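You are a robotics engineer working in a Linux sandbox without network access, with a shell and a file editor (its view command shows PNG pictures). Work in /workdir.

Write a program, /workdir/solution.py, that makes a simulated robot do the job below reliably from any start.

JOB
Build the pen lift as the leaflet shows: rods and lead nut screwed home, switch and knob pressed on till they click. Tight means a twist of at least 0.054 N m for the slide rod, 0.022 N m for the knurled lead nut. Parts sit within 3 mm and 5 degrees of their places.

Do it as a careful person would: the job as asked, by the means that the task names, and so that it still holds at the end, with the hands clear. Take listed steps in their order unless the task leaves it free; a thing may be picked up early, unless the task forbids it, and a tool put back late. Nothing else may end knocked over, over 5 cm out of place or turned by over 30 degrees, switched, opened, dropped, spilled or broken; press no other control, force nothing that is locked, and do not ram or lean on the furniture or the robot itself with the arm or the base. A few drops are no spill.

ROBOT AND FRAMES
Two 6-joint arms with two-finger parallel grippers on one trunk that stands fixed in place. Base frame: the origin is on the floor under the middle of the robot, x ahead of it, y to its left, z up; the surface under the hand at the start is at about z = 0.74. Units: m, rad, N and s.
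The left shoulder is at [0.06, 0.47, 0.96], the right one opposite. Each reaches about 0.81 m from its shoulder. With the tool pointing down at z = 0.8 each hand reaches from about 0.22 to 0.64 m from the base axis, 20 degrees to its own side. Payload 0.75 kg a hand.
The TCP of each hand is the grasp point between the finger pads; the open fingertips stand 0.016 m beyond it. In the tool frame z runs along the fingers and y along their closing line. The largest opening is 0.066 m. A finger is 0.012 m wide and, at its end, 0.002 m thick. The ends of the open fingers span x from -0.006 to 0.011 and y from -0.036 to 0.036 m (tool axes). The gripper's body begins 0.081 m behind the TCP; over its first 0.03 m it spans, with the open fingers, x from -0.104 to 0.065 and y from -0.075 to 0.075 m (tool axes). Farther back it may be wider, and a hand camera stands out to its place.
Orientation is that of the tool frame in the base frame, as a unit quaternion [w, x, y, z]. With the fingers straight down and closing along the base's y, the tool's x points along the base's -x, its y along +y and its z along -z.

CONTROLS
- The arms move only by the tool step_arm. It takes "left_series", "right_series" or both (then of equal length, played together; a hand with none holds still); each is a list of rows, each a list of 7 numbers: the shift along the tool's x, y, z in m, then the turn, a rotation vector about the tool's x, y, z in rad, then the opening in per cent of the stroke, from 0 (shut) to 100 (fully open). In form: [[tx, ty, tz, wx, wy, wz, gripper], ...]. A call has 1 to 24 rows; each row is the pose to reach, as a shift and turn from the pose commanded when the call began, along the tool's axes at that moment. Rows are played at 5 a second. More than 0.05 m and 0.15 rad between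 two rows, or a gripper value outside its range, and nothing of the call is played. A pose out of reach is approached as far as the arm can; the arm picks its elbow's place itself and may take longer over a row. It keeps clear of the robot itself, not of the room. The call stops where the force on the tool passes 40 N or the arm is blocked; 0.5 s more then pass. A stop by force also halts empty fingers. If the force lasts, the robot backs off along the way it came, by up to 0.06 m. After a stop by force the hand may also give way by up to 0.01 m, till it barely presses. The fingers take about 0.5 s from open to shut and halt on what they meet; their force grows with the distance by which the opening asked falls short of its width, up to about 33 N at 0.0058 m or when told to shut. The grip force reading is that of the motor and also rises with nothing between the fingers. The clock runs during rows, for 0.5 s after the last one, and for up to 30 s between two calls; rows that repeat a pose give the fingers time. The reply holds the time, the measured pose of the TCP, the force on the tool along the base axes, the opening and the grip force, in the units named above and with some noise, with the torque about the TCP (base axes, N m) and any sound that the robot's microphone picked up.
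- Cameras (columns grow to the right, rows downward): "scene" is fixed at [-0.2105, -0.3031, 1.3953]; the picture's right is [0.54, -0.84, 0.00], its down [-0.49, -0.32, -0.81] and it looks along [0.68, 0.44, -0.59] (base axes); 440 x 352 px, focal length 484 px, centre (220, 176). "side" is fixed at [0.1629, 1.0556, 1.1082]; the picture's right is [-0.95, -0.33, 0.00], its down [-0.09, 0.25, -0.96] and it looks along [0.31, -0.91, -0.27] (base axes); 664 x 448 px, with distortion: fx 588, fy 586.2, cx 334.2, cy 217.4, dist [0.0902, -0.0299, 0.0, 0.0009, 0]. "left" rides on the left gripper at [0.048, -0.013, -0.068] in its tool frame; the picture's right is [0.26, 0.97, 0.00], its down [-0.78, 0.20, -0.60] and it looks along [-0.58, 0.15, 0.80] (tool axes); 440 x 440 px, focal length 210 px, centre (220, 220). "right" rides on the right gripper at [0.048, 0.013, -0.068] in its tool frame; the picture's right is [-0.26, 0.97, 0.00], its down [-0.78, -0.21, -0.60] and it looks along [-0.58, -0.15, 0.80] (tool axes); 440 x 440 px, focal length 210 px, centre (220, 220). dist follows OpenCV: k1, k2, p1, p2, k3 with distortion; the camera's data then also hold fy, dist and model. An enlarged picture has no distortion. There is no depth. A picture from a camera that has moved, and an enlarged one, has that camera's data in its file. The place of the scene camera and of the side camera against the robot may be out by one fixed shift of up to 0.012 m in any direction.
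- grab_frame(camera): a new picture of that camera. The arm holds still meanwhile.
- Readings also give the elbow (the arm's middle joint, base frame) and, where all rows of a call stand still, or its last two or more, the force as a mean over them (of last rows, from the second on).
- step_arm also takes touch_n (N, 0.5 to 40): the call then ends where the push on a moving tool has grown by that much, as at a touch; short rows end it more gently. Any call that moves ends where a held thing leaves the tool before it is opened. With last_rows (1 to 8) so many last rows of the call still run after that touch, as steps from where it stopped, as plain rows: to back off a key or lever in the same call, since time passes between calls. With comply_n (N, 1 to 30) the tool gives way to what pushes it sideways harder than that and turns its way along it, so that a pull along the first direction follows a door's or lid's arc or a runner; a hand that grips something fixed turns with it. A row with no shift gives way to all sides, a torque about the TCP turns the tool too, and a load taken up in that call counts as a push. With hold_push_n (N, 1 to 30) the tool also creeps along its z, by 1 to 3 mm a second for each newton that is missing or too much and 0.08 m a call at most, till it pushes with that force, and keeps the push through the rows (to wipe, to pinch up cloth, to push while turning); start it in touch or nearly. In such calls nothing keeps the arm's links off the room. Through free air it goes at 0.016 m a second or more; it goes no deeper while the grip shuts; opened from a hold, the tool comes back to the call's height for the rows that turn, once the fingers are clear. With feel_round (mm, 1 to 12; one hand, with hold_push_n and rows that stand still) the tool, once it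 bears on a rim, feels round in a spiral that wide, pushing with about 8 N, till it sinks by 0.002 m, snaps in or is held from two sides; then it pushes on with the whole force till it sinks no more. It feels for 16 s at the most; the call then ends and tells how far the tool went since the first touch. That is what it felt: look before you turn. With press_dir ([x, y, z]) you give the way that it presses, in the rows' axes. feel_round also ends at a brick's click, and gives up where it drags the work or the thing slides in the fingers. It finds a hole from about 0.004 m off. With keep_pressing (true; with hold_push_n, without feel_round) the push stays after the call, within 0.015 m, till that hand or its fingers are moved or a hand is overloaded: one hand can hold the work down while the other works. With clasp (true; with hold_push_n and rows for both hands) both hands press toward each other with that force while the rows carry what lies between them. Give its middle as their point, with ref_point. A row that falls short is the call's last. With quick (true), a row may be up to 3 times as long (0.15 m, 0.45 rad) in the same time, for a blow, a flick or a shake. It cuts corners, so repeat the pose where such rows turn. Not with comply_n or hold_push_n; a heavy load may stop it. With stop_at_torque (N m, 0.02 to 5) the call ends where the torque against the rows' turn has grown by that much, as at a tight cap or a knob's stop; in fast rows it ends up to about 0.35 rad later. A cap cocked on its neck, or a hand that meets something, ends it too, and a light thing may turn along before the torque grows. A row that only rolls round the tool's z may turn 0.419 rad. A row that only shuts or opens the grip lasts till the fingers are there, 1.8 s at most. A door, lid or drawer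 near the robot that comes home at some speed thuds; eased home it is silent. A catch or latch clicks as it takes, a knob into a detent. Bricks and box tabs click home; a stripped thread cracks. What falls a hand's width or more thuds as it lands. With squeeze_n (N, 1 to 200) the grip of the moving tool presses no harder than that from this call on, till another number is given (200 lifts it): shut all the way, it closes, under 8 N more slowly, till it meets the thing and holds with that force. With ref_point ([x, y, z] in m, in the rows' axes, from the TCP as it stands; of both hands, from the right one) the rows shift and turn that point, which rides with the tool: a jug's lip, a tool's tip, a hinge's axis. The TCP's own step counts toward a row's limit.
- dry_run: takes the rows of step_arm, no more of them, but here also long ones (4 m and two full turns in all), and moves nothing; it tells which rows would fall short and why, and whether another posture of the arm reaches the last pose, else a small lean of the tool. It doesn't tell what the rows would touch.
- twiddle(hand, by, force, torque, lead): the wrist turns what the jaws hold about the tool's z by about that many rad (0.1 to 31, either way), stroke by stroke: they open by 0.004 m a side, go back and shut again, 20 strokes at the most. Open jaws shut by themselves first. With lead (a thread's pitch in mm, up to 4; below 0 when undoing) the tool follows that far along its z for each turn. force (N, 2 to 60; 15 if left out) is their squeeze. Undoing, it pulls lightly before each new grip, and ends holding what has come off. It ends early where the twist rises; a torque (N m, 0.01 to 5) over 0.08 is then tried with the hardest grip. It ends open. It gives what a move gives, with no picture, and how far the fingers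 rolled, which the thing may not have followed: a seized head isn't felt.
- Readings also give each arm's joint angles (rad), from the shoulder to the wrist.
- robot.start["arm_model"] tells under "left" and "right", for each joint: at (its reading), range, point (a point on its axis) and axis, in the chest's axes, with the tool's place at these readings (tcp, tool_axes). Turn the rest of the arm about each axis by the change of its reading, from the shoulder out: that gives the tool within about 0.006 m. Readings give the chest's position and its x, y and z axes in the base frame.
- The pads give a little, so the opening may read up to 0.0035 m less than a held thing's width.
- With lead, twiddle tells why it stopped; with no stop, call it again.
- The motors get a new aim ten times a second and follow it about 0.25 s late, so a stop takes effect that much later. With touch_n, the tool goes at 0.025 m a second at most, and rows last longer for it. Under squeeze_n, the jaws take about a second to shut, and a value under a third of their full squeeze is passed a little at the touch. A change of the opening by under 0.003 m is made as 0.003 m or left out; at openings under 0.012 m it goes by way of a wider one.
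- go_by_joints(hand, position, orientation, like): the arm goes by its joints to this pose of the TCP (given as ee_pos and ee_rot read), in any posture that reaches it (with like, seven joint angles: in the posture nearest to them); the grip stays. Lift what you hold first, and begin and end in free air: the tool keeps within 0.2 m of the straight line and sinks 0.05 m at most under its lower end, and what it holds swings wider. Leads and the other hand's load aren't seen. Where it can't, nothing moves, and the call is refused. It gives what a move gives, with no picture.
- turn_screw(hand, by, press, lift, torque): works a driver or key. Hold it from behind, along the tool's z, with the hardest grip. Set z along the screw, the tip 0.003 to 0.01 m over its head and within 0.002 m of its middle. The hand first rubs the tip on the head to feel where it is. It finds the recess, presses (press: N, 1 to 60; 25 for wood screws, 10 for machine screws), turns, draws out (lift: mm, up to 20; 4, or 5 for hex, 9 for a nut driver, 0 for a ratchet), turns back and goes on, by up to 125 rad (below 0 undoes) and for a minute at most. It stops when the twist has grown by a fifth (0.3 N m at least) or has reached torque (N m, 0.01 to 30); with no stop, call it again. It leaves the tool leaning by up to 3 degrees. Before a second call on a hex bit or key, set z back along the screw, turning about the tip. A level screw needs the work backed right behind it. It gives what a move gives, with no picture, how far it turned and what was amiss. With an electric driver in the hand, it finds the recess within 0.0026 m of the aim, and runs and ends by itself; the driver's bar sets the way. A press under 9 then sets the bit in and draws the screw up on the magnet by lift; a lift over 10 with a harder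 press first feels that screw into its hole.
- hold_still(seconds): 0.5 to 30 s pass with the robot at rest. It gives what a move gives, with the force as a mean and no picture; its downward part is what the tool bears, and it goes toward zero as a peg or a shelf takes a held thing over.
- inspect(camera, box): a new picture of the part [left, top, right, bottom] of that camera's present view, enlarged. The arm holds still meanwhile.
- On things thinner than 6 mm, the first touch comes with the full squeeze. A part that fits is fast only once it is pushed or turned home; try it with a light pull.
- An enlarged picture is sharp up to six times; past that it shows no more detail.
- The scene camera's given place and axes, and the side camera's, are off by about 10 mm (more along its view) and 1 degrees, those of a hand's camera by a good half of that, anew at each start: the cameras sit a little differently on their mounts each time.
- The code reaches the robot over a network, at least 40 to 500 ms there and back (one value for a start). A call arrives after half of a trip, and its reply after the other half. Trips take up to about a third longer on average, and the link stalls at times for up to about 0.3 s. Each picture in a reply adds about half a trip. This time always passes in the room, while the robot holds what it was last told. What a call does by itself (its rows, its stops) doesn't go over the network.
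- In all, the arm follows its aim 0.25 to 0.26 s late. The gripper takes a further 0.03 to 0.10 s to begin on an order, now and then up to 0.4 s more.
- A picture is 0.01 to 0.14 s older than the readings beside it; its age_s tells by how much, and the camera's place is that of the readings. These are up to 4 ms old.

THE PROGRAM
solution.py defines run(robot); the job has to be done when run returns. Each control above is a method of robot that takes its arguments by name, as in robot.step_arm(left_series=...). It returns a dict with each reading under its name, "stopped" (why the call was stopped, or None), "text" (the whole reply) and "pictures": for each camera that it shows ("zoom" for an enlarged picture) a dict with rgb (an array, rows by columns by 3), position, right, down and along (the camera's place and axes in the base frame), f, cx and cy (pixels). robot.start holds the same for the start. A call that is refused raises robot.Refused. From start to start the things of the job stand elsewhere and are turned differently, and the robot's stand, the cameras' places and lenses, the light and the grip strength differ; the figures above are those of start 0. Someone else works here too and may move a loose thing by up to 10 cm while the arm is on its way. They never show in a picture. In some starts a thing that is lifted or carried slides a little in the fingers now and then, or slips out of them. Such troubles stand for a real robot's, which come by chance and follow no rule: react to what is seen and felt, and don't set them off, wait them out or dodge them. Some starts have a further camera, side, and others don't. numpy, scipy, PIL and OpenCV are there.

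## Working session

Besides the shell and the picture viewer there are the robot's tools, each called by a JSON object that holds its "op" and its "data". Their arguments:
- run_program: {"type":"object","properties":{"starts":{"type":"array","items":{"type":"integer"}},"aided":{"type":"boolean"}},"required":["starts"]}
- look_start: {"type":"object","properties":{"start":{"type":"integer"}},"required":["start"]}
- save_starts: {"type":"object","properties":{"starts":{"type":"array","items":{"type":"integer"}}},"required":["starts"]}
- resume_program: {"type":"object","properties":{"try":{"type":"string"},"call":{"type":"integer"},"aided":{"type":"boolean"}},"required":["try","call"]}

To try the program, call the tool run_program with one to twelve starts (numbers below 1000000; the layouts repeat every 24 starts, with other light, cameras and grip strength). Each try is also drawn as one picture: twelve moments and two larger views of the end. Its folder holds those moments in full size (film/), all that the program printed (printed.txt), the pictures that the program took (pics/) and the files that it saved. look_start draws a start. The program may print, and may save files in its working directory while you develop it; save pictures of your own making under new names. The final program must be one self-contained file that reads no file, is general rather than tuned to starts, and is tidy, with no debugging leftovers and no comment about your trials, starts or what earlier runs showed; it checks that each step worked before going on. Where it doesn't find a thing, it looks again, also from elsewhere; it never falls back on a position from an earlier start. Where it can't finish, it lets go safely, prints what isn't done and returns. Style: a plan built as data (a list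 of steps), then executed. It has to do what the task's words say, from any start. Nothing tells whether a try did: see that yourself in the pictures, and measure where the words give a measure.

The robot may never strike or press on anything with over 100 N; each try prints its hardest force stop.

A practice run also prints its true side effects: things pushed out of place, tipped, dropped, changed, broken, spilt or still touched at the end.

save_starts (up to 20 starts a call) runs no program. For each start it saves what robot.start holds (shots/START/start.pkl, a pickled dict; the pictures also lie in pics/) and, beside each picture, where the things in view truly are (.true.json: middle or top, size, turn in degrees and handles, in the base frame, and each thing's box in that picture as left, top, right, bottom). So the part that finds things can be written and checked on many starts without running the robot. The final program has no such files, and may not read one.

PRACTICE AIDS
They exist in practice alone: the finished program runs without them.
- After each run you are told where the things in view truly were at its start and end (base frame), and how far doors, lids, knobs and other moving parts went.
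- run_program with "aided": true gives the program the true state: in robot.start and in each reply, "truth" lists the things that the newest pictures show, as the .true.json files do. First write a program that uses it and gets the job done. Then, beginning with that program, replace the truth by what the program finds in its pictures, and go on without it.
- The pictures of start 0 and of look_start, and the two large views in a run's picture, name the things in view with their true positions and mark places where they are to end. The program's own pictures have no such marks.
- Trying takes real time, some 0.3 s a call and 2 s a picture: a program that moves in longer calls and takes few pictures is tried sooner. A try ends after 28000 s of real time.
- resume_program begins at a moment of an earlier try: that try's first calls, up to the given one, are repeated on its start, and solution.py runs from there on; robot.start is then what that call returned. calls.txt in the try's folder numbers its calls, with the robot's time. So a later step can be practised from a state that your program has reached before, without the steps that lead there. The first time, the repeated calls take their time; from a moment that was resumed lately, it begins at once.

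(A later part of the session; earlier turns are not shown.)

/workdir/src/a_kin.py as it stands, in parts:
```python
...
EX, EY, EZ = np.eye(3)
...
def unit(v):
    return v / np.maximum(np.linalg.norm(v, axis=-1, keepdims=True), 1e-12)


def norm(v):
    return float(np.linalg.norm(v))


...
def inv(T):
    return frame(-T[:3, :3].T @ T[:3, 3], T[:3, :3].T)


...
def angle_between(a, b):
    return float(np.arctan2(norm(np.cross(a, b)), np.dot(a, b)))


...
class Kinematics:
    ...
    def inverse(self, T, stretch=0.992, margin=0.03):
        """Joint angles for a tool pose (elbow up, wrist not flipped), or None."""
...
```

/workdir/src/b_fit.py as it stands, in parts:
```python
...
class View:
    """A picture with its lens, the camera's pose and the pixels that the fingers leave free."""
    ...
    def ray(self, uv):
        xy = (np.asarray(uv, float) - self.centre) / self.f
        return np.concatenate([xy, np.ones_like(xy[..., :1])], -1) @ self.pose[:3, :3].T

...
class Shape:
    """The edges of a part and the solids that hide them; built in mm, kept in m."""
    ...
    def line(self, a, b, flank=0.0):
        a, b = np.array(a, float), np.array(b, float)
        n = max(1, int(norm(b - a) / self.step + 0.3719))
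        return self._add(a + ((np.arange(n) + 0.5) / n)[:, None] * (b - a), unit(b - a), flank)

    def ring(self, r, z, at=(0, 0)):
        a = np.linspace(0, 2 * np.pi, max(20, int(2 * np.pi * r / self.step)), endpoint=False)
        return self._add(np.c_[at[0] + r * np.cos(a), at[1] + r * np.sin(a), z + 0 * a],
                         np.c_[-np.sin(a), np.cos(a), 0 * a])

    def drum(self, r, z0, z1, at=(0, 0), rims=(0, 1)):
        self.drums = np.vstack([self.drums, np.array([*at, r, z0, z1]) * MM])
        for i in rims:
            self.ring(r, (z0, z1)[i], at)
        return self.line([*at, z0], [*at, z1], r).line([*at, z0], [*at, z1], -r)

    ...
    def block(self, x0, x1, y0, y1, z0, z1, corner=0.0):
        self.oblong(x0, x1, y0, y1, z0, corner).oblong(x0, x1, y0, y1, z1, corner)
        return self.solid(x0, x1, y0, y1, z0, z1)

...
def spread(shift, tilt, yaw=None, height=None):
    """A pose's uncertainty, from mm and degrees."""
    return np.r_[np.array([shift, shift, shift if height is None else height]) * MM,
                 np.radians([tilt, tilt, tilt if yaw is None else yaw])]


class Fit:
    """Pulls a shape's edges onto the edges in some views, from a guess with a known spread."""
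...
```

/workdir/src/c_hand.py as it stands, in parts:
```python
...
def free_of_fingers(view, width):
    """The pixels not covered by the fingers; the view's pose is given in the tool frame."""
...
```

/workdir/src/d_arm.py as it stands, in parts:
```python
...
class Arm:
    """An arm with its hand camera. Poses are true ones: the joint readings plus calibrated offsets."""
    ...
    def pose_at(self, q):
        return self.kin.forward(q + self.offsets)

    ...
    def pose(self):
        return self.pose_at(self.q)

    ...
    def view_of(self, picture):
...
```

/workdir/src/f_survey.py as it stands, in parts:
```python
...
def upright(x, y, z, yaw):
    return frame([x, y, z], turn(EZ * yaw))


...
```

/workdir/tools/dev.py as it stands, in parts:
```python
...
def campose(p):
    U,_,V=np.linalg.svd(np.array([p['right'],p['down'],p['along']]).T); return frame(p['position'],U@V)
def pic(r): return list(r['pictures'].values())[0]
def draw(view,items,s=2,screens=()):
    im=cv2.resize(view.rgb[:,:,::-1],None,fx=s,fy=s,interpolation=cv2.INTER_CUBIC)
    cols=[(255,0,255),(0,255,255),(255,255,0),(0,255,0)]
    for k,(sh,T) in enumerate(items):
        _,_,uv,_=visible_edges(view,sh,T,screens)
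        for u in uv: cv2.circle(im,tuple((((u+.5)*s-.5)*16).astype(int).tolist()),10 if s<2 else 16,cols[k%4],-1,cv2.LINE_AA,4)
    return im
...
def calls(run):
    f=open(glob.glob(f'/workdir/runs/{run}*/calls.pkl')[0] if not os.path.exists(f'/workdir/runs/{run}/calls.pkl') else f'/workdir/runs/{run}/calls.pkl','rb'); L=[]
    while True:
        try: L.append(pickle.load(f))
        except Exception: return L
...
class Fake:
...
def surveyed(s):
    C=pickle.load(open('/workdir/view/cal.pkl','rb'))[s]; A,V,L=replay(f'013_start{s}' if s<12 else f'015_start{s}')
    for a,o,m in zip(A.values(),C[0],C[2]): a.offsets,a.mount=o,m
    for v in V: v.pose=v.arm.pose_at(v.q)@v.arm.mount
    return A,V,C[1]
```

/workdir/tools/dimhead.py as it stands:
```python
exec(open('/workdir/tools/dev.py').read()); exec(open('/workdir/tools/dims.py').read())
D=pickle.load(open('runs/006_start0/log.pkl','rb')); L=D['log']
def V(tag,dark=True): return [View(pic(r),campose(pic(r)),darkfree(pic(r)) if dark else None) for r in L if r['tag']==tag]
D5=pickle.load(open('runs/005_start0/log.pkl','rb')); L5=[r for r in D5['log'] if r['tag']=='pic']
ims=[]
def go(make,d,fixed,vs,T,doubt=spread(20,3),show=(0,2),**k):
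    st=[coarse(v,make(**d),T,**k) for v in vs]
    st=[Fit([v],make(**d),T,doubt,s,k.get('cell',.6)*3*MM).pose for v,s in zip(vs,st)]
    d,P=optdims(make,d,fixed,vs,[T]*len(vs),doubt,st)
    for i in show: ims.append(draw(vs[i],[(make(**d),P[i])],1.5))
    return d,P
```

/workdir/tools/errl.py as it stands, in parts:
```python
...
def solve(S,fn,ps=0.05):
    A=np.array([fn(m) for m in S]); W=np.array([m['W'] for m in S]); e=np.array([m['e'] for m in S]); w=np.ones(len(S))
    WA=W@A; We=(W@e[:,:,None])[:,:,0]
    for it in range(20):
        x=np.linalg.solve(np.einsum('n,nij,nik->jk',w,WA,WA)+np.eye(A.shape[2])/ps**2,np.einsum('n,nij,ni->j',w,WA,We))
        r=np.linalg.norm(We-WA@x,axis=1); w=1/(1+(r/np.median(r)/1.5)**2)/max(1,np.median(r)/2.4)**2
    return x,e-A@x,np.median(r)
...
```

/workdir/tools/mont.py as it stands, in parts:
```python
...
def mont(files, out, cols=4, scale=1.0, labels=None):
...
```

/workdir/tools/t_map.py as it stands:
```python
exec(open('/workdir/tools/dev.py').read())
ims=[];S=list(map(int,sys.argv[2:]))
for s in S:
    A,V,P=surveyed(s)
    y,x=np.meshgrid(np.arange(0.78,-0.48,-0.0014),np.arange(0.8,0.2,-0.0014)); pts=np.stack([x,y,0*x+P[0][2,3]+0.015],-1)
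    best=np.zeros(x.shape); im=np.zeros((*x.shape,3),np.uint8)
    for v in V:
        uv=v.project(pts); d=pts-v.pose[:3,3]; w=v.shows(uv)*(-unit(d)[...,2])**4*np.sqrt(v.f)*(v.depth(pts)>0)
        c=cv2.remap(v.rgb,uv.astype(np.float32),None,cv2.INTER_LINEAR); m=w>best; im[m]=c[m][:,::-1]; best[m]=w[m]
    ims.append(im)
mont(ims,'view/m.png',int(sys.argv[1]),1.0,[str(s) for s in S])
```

View /workdir/view/m.png

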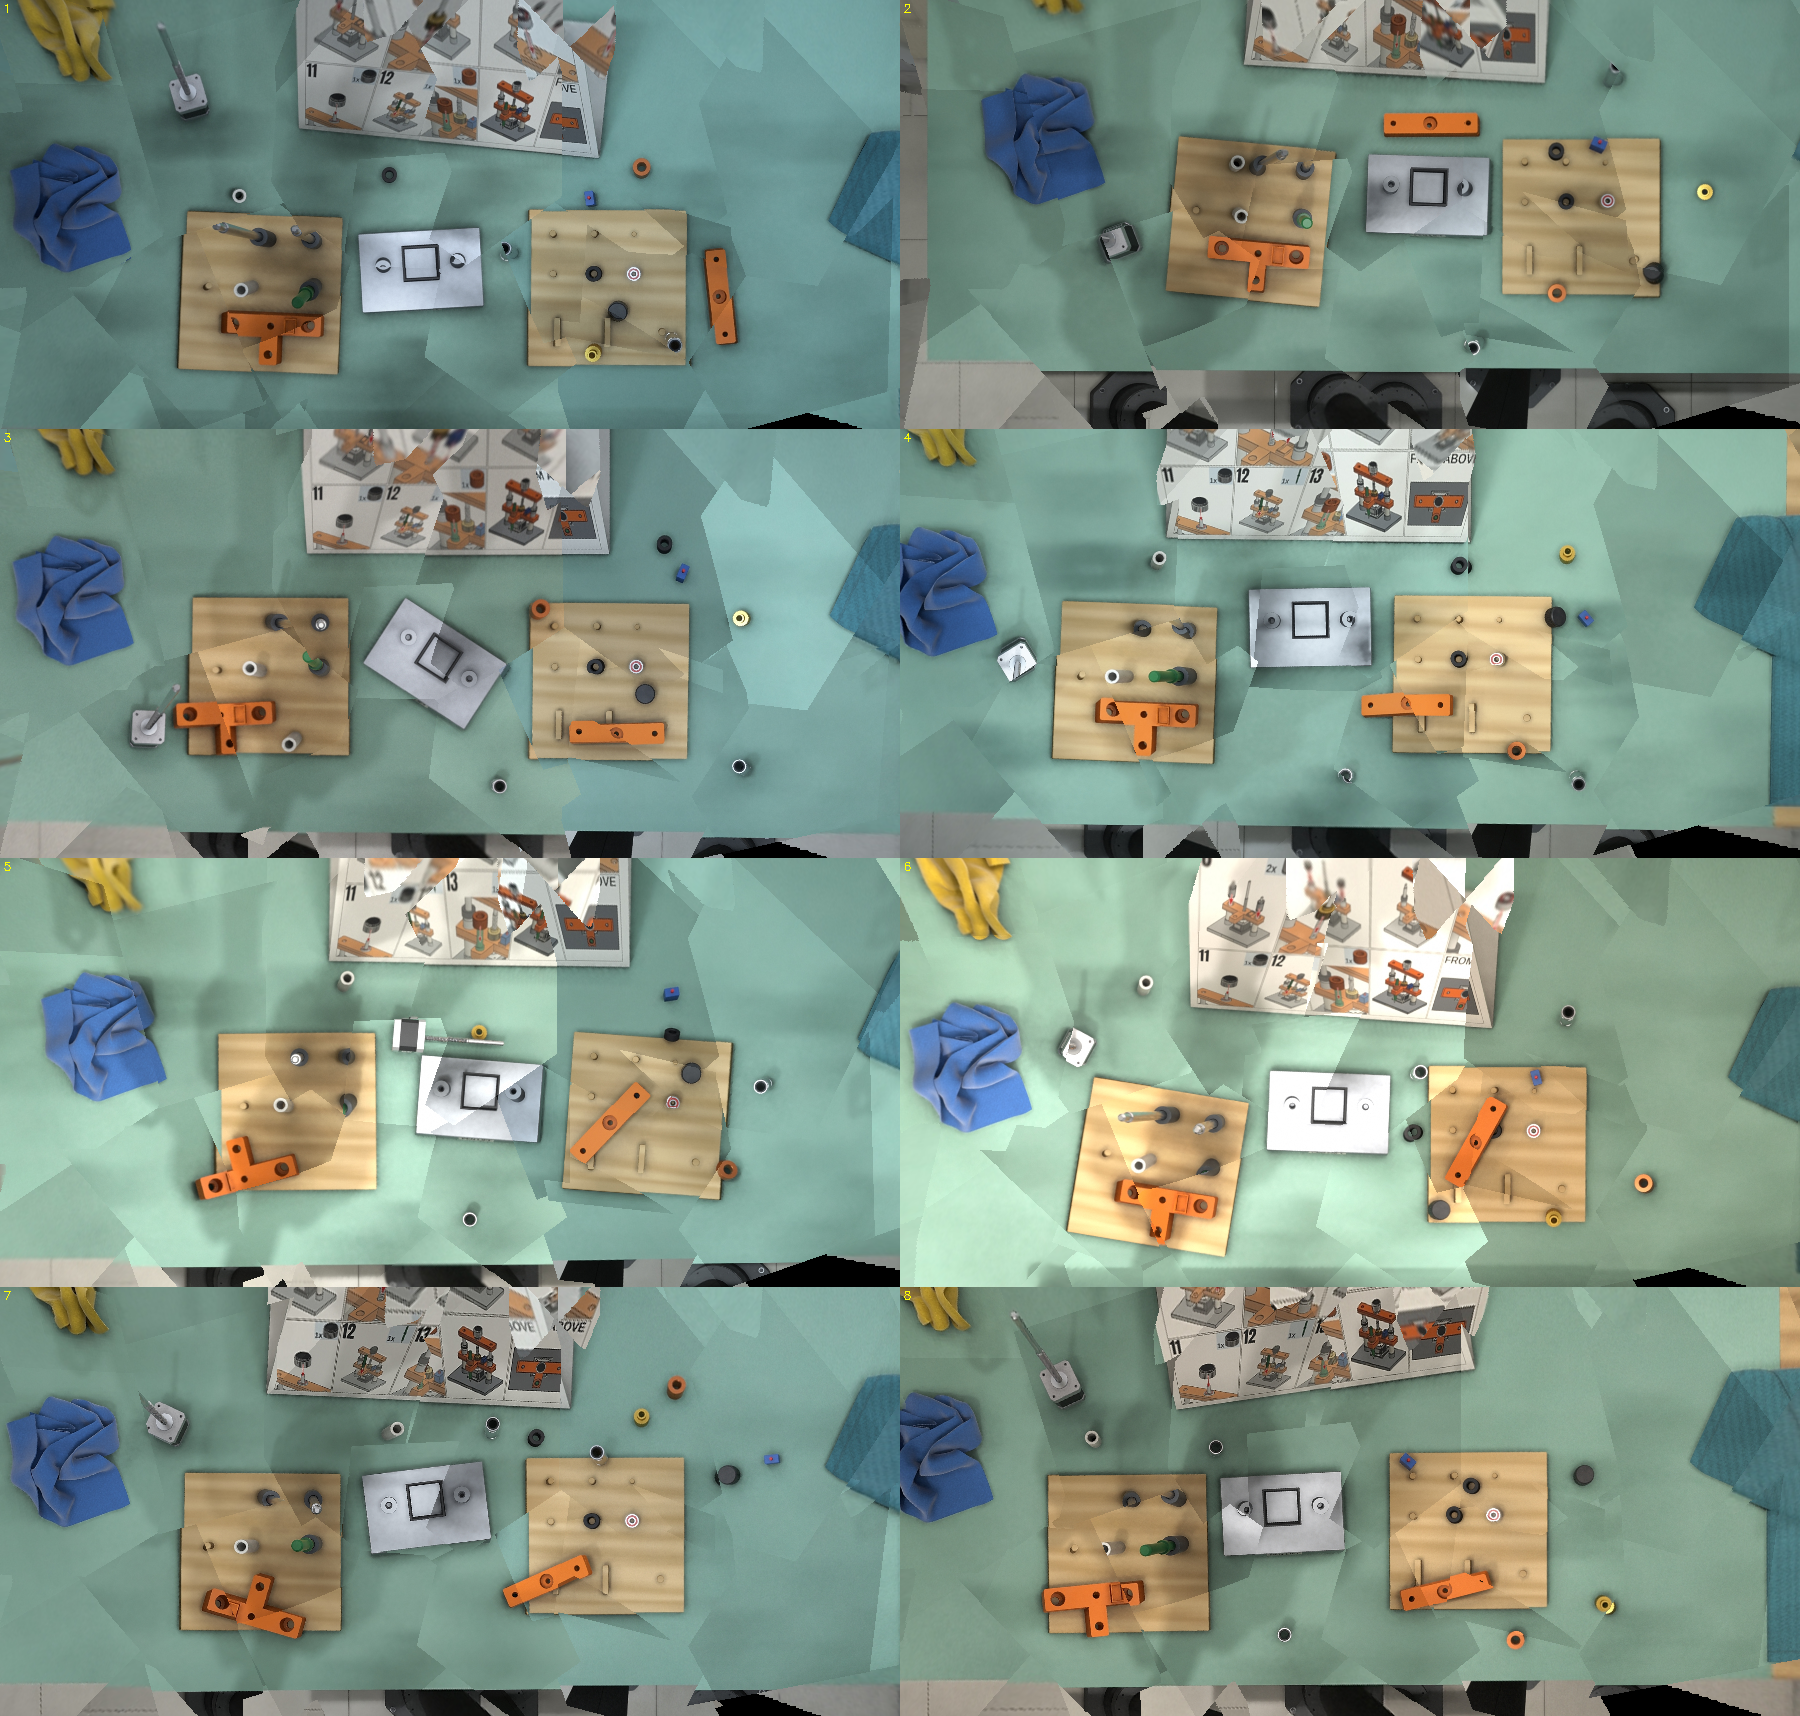

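```bash
cd /workdir && rm -f view/m.png view/m2.png; python3 tools/t_map.py 2 17 18 19 20 21 22 23 0; mv view/m.png view/m2.png; python3 tools/t_map.py 2 9 10 11 12 13 14 15 16
```

```text
(no output)
```

View /workdir/view/m.png

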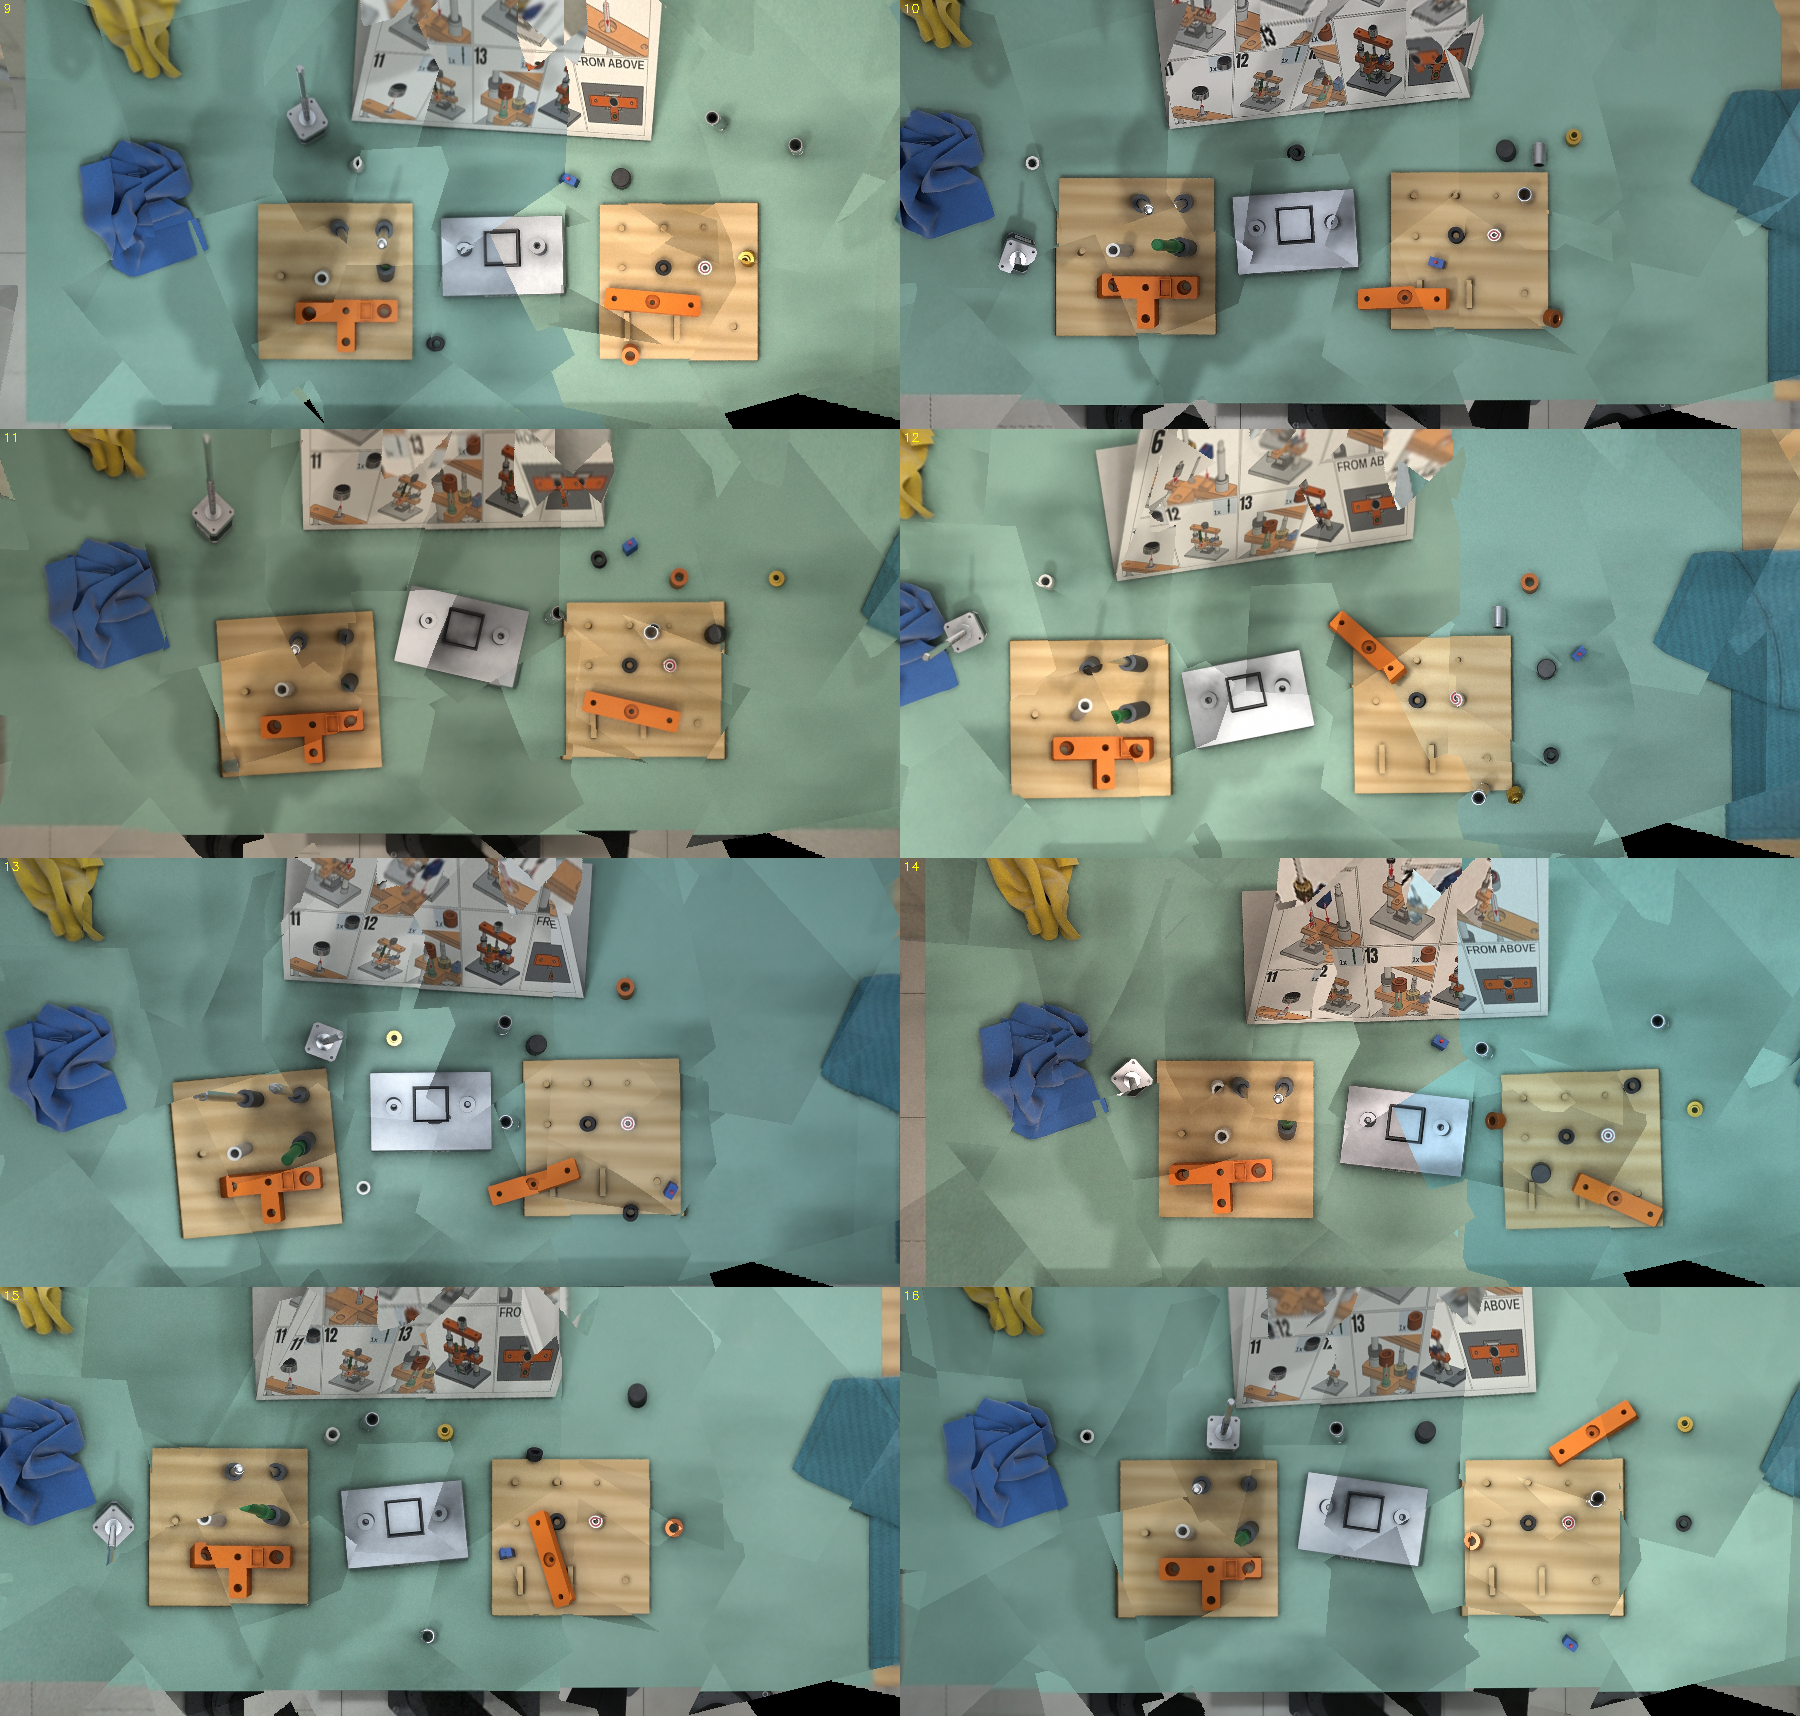

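View /workdir/view/m2.png

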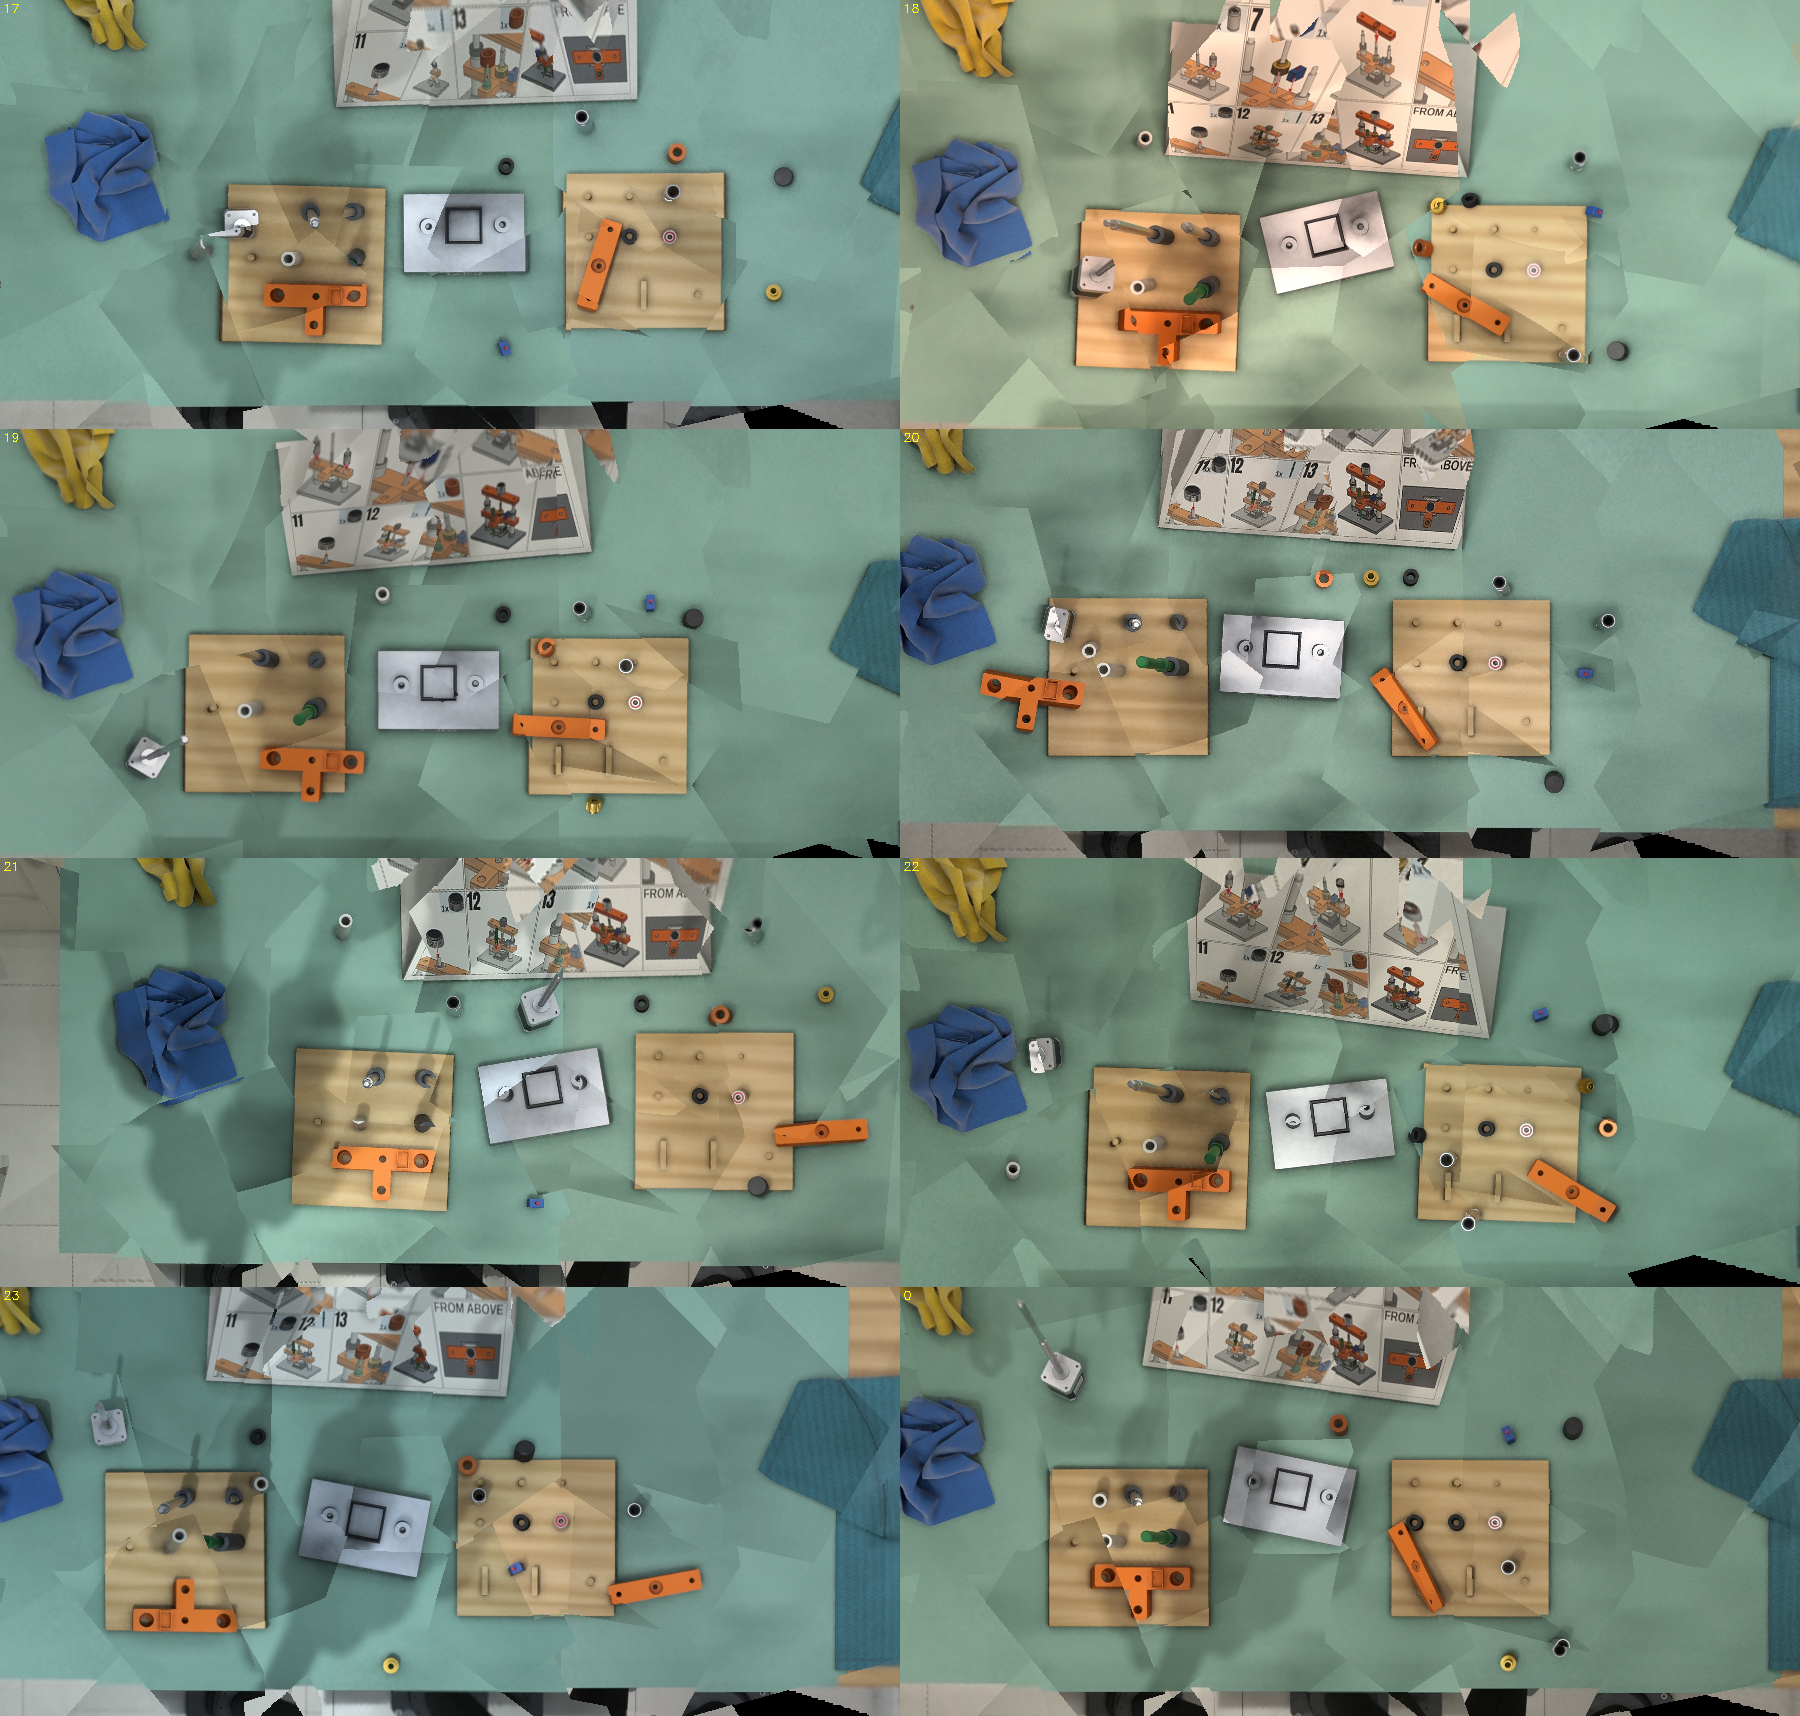

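```bash
cd /workdir && cat > tools/dim2.py <<'E'
exec(open('/workdir/tools/dimhead.py').read())
A,SV,P=surveyed(0); Z=P[0][2,3]
def CV(tag,h):
    out=[]
    for r in L:
        if r['tag']==tag:
            a=A[h]; p=pic(r); q=a.kin.inverse(campose(p)@inv(a.given_mount),1,-1)
            v=View(p,a.mount); v.free=free_of_fingers(v,0.066); v.pose=a.pose_at(q)@a.mount; out.append(v)
    return out
def tri(vs,uvs):
    M=np.zeros((3,3));b=np.zeros(3)
    for v,u in zip(vs,uvs):
        d=unit(v.ray(np.array(u)/0.8)); Q=np.eye(3)-np.outer(d,d); M+=Q; b+=Q@v.pose[:3,3]
    return np.linalg.solve(M,b)
E
cat > /tmp/a.py <<'E'
exec(open('/workdir/tools/dim2.py').read())
vs=CV('zoom switch','right'); p=tri(vs,[(308,54),(346,238),(197,318),(53,221),(120,39)]); print('button top',p-[0,0,Z])
def sw(a,b,h,r,t): 
    s=Shape(1.).block(-a,a,-b,b,0,h,.5).drum(r,h,t)
    for x in(-a,a):
        for y in(-b,b): s.line([x,y,0],[x,y,h])
    return s
T=upright(p[0],p[1],Z,0)
best=max(range(0,180,10),key=lambda y:Fit(vs[2:4],sw(6,10,14,2.5,18),upright(p[0],p[1],Z,np.radians(y)),spread(2,1,5)).support); T=upright(p[0],p[1],Z,np.radians(best))
go(sw,dict(a=6,b=10,h=14,r=2.5,t=18),(),vs,T,spread(1,1,4),show=(2,3))
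vs=CV('zoom knob','right'); p=tri(vs[2:],[(184,294),(80,203),(119,60)]); print('knob top',p-[0,0,Z])
def kn(r,h,r2,t): return Shape(1.).drum(r,0,h).drum(r2,h,t,rims=(1,))
go(kn,dict(r=13,h=13,r2=12,t=15),(),vs,upright(p[0],p[1],Z,0),spread(1,1),show=(2,3))
vs=CV('zoom plotter','left'); p=tri(vs,[(196,179),(199,221),(162,236),(134,205),(159,164)]); print('pen top',p-[0,0,Z])
def pen(r,rc,c0,c1,rt,t): return Shape(1.).drum(r,37,c0,rims=()).drum(rc,c0,c1).drum(r,c1,t-1,rims=(1,)).ring(rt,t).drum(11.35,0,35.4)
go(pen,dict(r=5.5,rc=7.5,c0=58,c1=62,rt=4,t=108),(),vs,upright(p[0],p[1],Z+.009,0),spread(1,1),show=(1,2))
vs=CV('zoom rod','left'); p=tri(vs,[(201,179),(208,229),(162,251),(128,216),(153,169)]); print('rod top',p-[0,0,Z])
def rod(r,s,rs,c,rt,t): return Shape(.7).drum(r,37,s,rims=(1,)).drum(rs,s,c).ring(rt,t).drum(11.35,0,35.4)
go(rod,dict(r=5,s=113,rs=3.5,c=122,rt=2.2,t=123),(),vs,upright(p[0],p[1],Z+.009,0),spread(1,1),show=(1,2))
mont(ims,'view/m.png',4,0.7)
E
rm -f view/m.png; python3 /tmp/a.py
```

```text
button top [ 0.6  -0.07  0.02]
a=5.97(0.02) b=9.87(0.04) h=14.78(0.12) r=2.19(0.01) t=18.36(0.14) sup [0.68 0.65 0.83 0.66 0.63]
knob top [ 0.61 -0.16  0.01]
r=13.19(0.04) h=15.51(0.11) r2=12.05(0.04) t=17.09(0.11) sup [0.66 0.52 0.63 0.57 0.7 ]
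pen top [0.45 0.39 0.12]
r=5.53(0.02) rc=7.86(0.03) c0=53.38(0.32) c1=55.69(0.28) rt=4.13(0.04) t=99.46(0.30) sup [0.63 0.58 0.59 0.59 0.6 ]
rod top [0.51 0.39 0.13]
r=4.94(0.01) s=111.86(0.27) rs=3.32(0.02) c=121.00(0.27) rt=1.90(0.03) t=122.66(0.27) sup [0.75 0.72 0.8  0.72 0.81]
```

View /workdir/view/m.png

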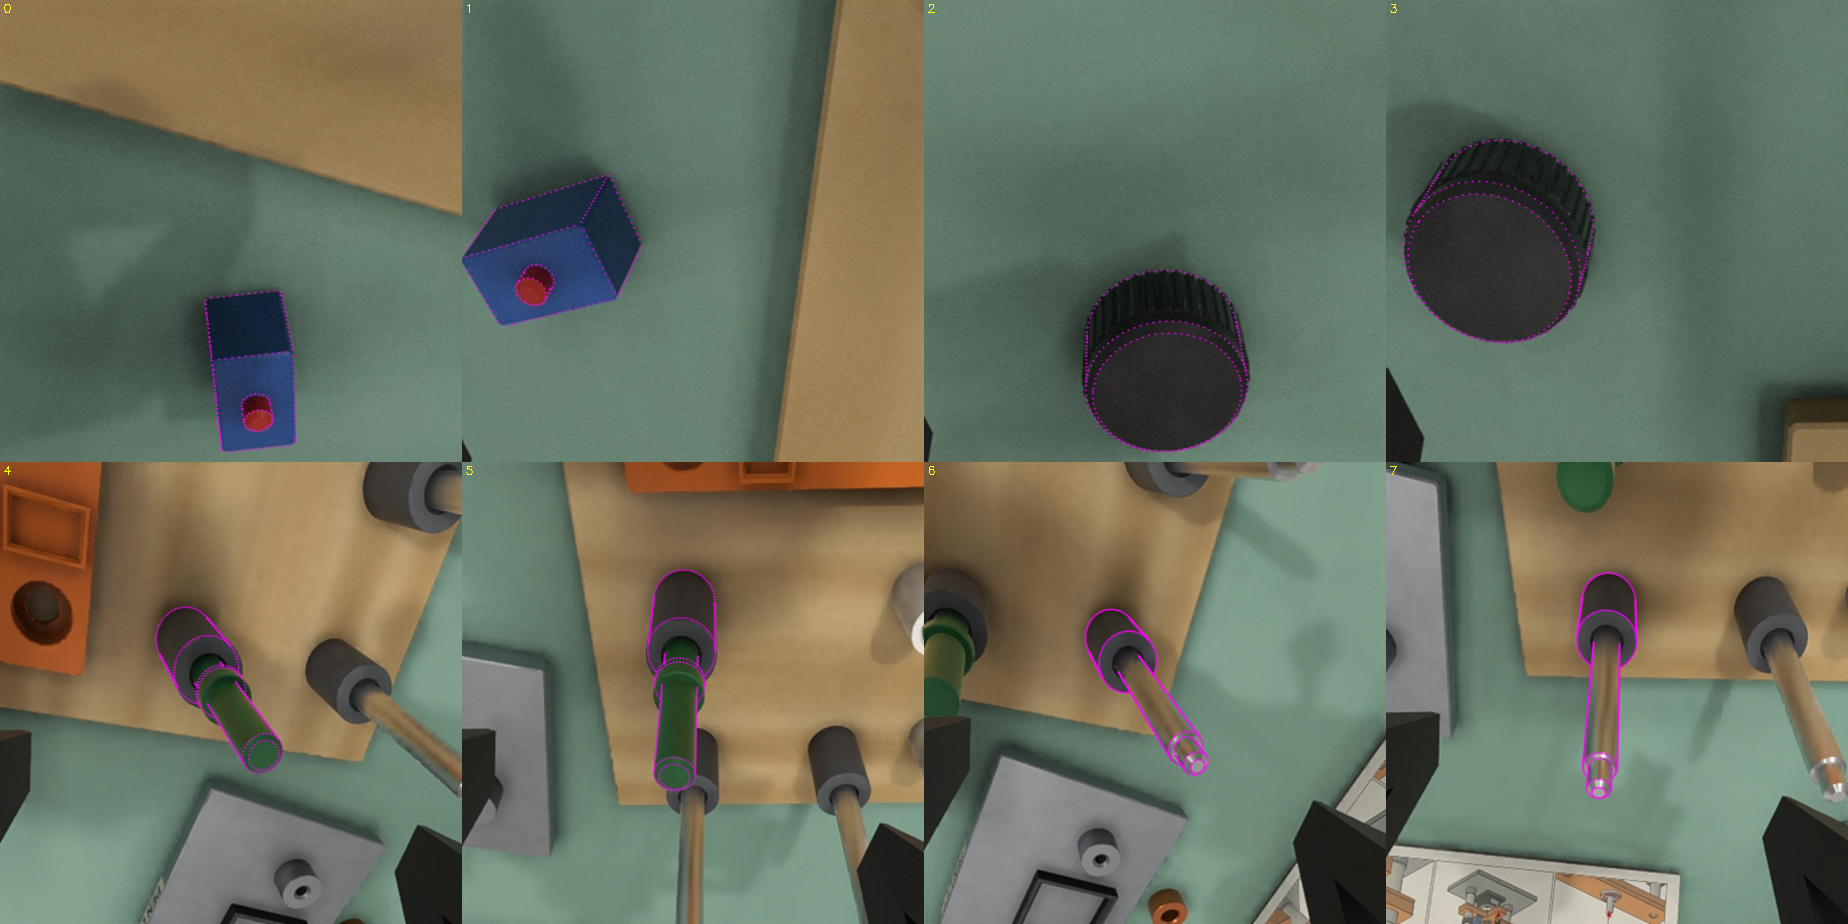

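```bash
cd /workdir && cat > /tmp/a.py <<'E'
exec(open('/workdir/tools/dim2.py').read())
vs=CV('zoom plotter','left'); p=tri(vs,[(196,179),(199,221),(162,236),(134,205),(159,164)]); print('pen top',(p-[0,0,Z])*1000)
def pen(r,rc,c0,c1,rt,t,R,H,ri): return Shape(1.).drum(r,37,c0,rims=()).drum(rc,c0,c1).drum(r,c1,t-1,rims=(1,)).ring(rt,t).drum(R,0,H).ring(ri,H)
go(pen,dict(r=6,rc=8,c0=60,c1=64,rt=4.5,t=108,R=12.5,H=35,ri=7.3),('t',),vs,upright(p[0],p[1],Z+.009,0),spread(1,1),show=(1,2),pad=8)
st=calls('013_start0')[0][3]
a=Arm(Fake(st),'left'); a.offsets=A['left'].offsets; a.mount=A['left'].mount; v=a.view_of(st['pictures']['left'])
ims.append(draw(v,[],1.5))
for i in (16,18,28): ims.append(draw(SV[i],[],1.5))
mont(ims,'view/m.png',3,0.9)
E
rm -f view/m.png; python3 /tmp/a.py
```

```text
pen top [448.41 388.66 115.64]
r=5.47(0.02) rc=7.81(0.03) c0=68.70(0.16) c1=68.71(0.16) rt=5.39(0.03) R=11.95(0.03) H=42.51(0.16) ri=6.89(0.04) sup [0.72 0.74 0.78 0.77 0.72]
```

View /workdir/view/m.png

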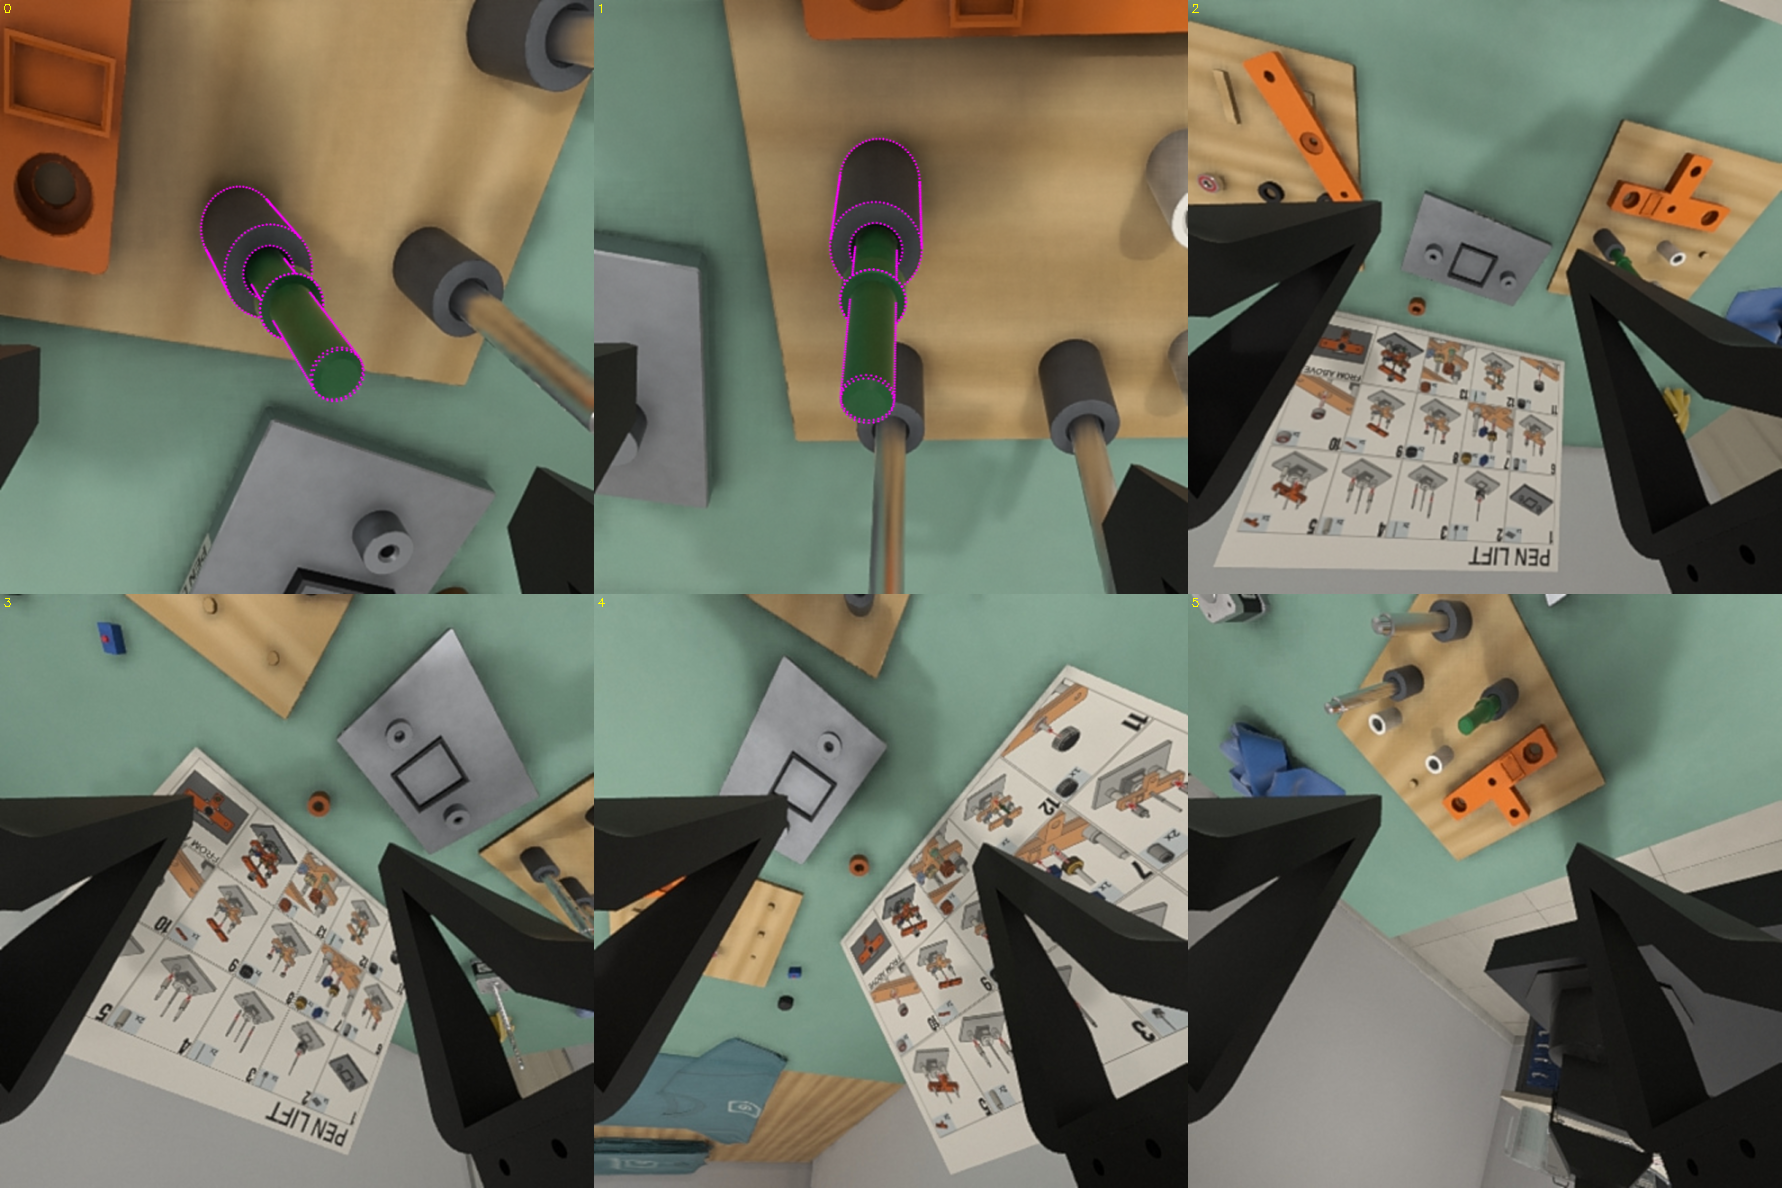

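```bash
cd /workdir && cat > /tmp/a.py <<'E'
exec(open('/workdir/tools/dim2.py').read())
st=calls('013_start0')[0][3]
a=Arm(Fake(st),'left'); a.offsets=A['left'].offsets; a.mount=A['left'].mount; v=a.view_of(st['pictures']['left'])
k=0.8/1.35; f=lambda vs,u:tri(vs,np.array(u)*k)*1000
TL=f([v,SV[16]],[(370,571),(348,560)]);TR=f([v,SV[18]],[(25,567),(356,580)]);BL=f([v,SV[18]],[(375,362),(474,71)]);BR=f([SV[16],SV[18]],[(195,152),(246,348)])
print(TL,TR,BL,BR,norm(TL-TR),norm(BL-BR),norm(TL-BL),norm(TR-BR),np.degrees(angle_between(TL-BL+TR-BR,EZ)))
print(a.kin.low,a.kin.high,a.kin.upper,a.kin.fore,a.kin.hand,a.kin.shoulder,a.kin.crank); print(a.mount)
print(st.keys())
E
python3 /tmp/a.py
```

```text
[ 846.08  421.36 1002.08] [ 787.77    5.24 1004.91] [699.23 440.42 741.74] [640.6   22.63 743.61] 420.186638512345 421.88842430550494 299.5053729045167 300.4032935508985 29.59496415884203
[-3.05 -1.82  0.03 -3.05 -1.83 -3.05] [3.05 1.22 3.11 3.05 2.2  3.05] 0.30583886280196637 0.3 0.19971286888931317 [0.06 0.47 0.96] 0.19601898851003827
[[ 0.24 -0.78 -0.57  0.04]
 [ 0.97  0.19  0.15 -0.01]
 [-0.01 -0.59  0.81 -0.07]
 [ 0.    0.    0.    1.  ]]
dict_keys(['stopped', 'text', 'clock', 'left_ee_pos', 'left_ee_rot', 'left_ft_force', 'left_torque', 'left_gripper_width', 'left_finger_force', 'left_joint angles', 'left_elbow', 'right_ee_pos', 'right_ee_rot', 'right_ft_force', 'right_torque', 'right_gripper_width', 'right_finger_force', 'right_joint angles', 'right_elbow', 'chest position', 'chest axes', 'truth', 'pictures', 'arm_model'])
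```

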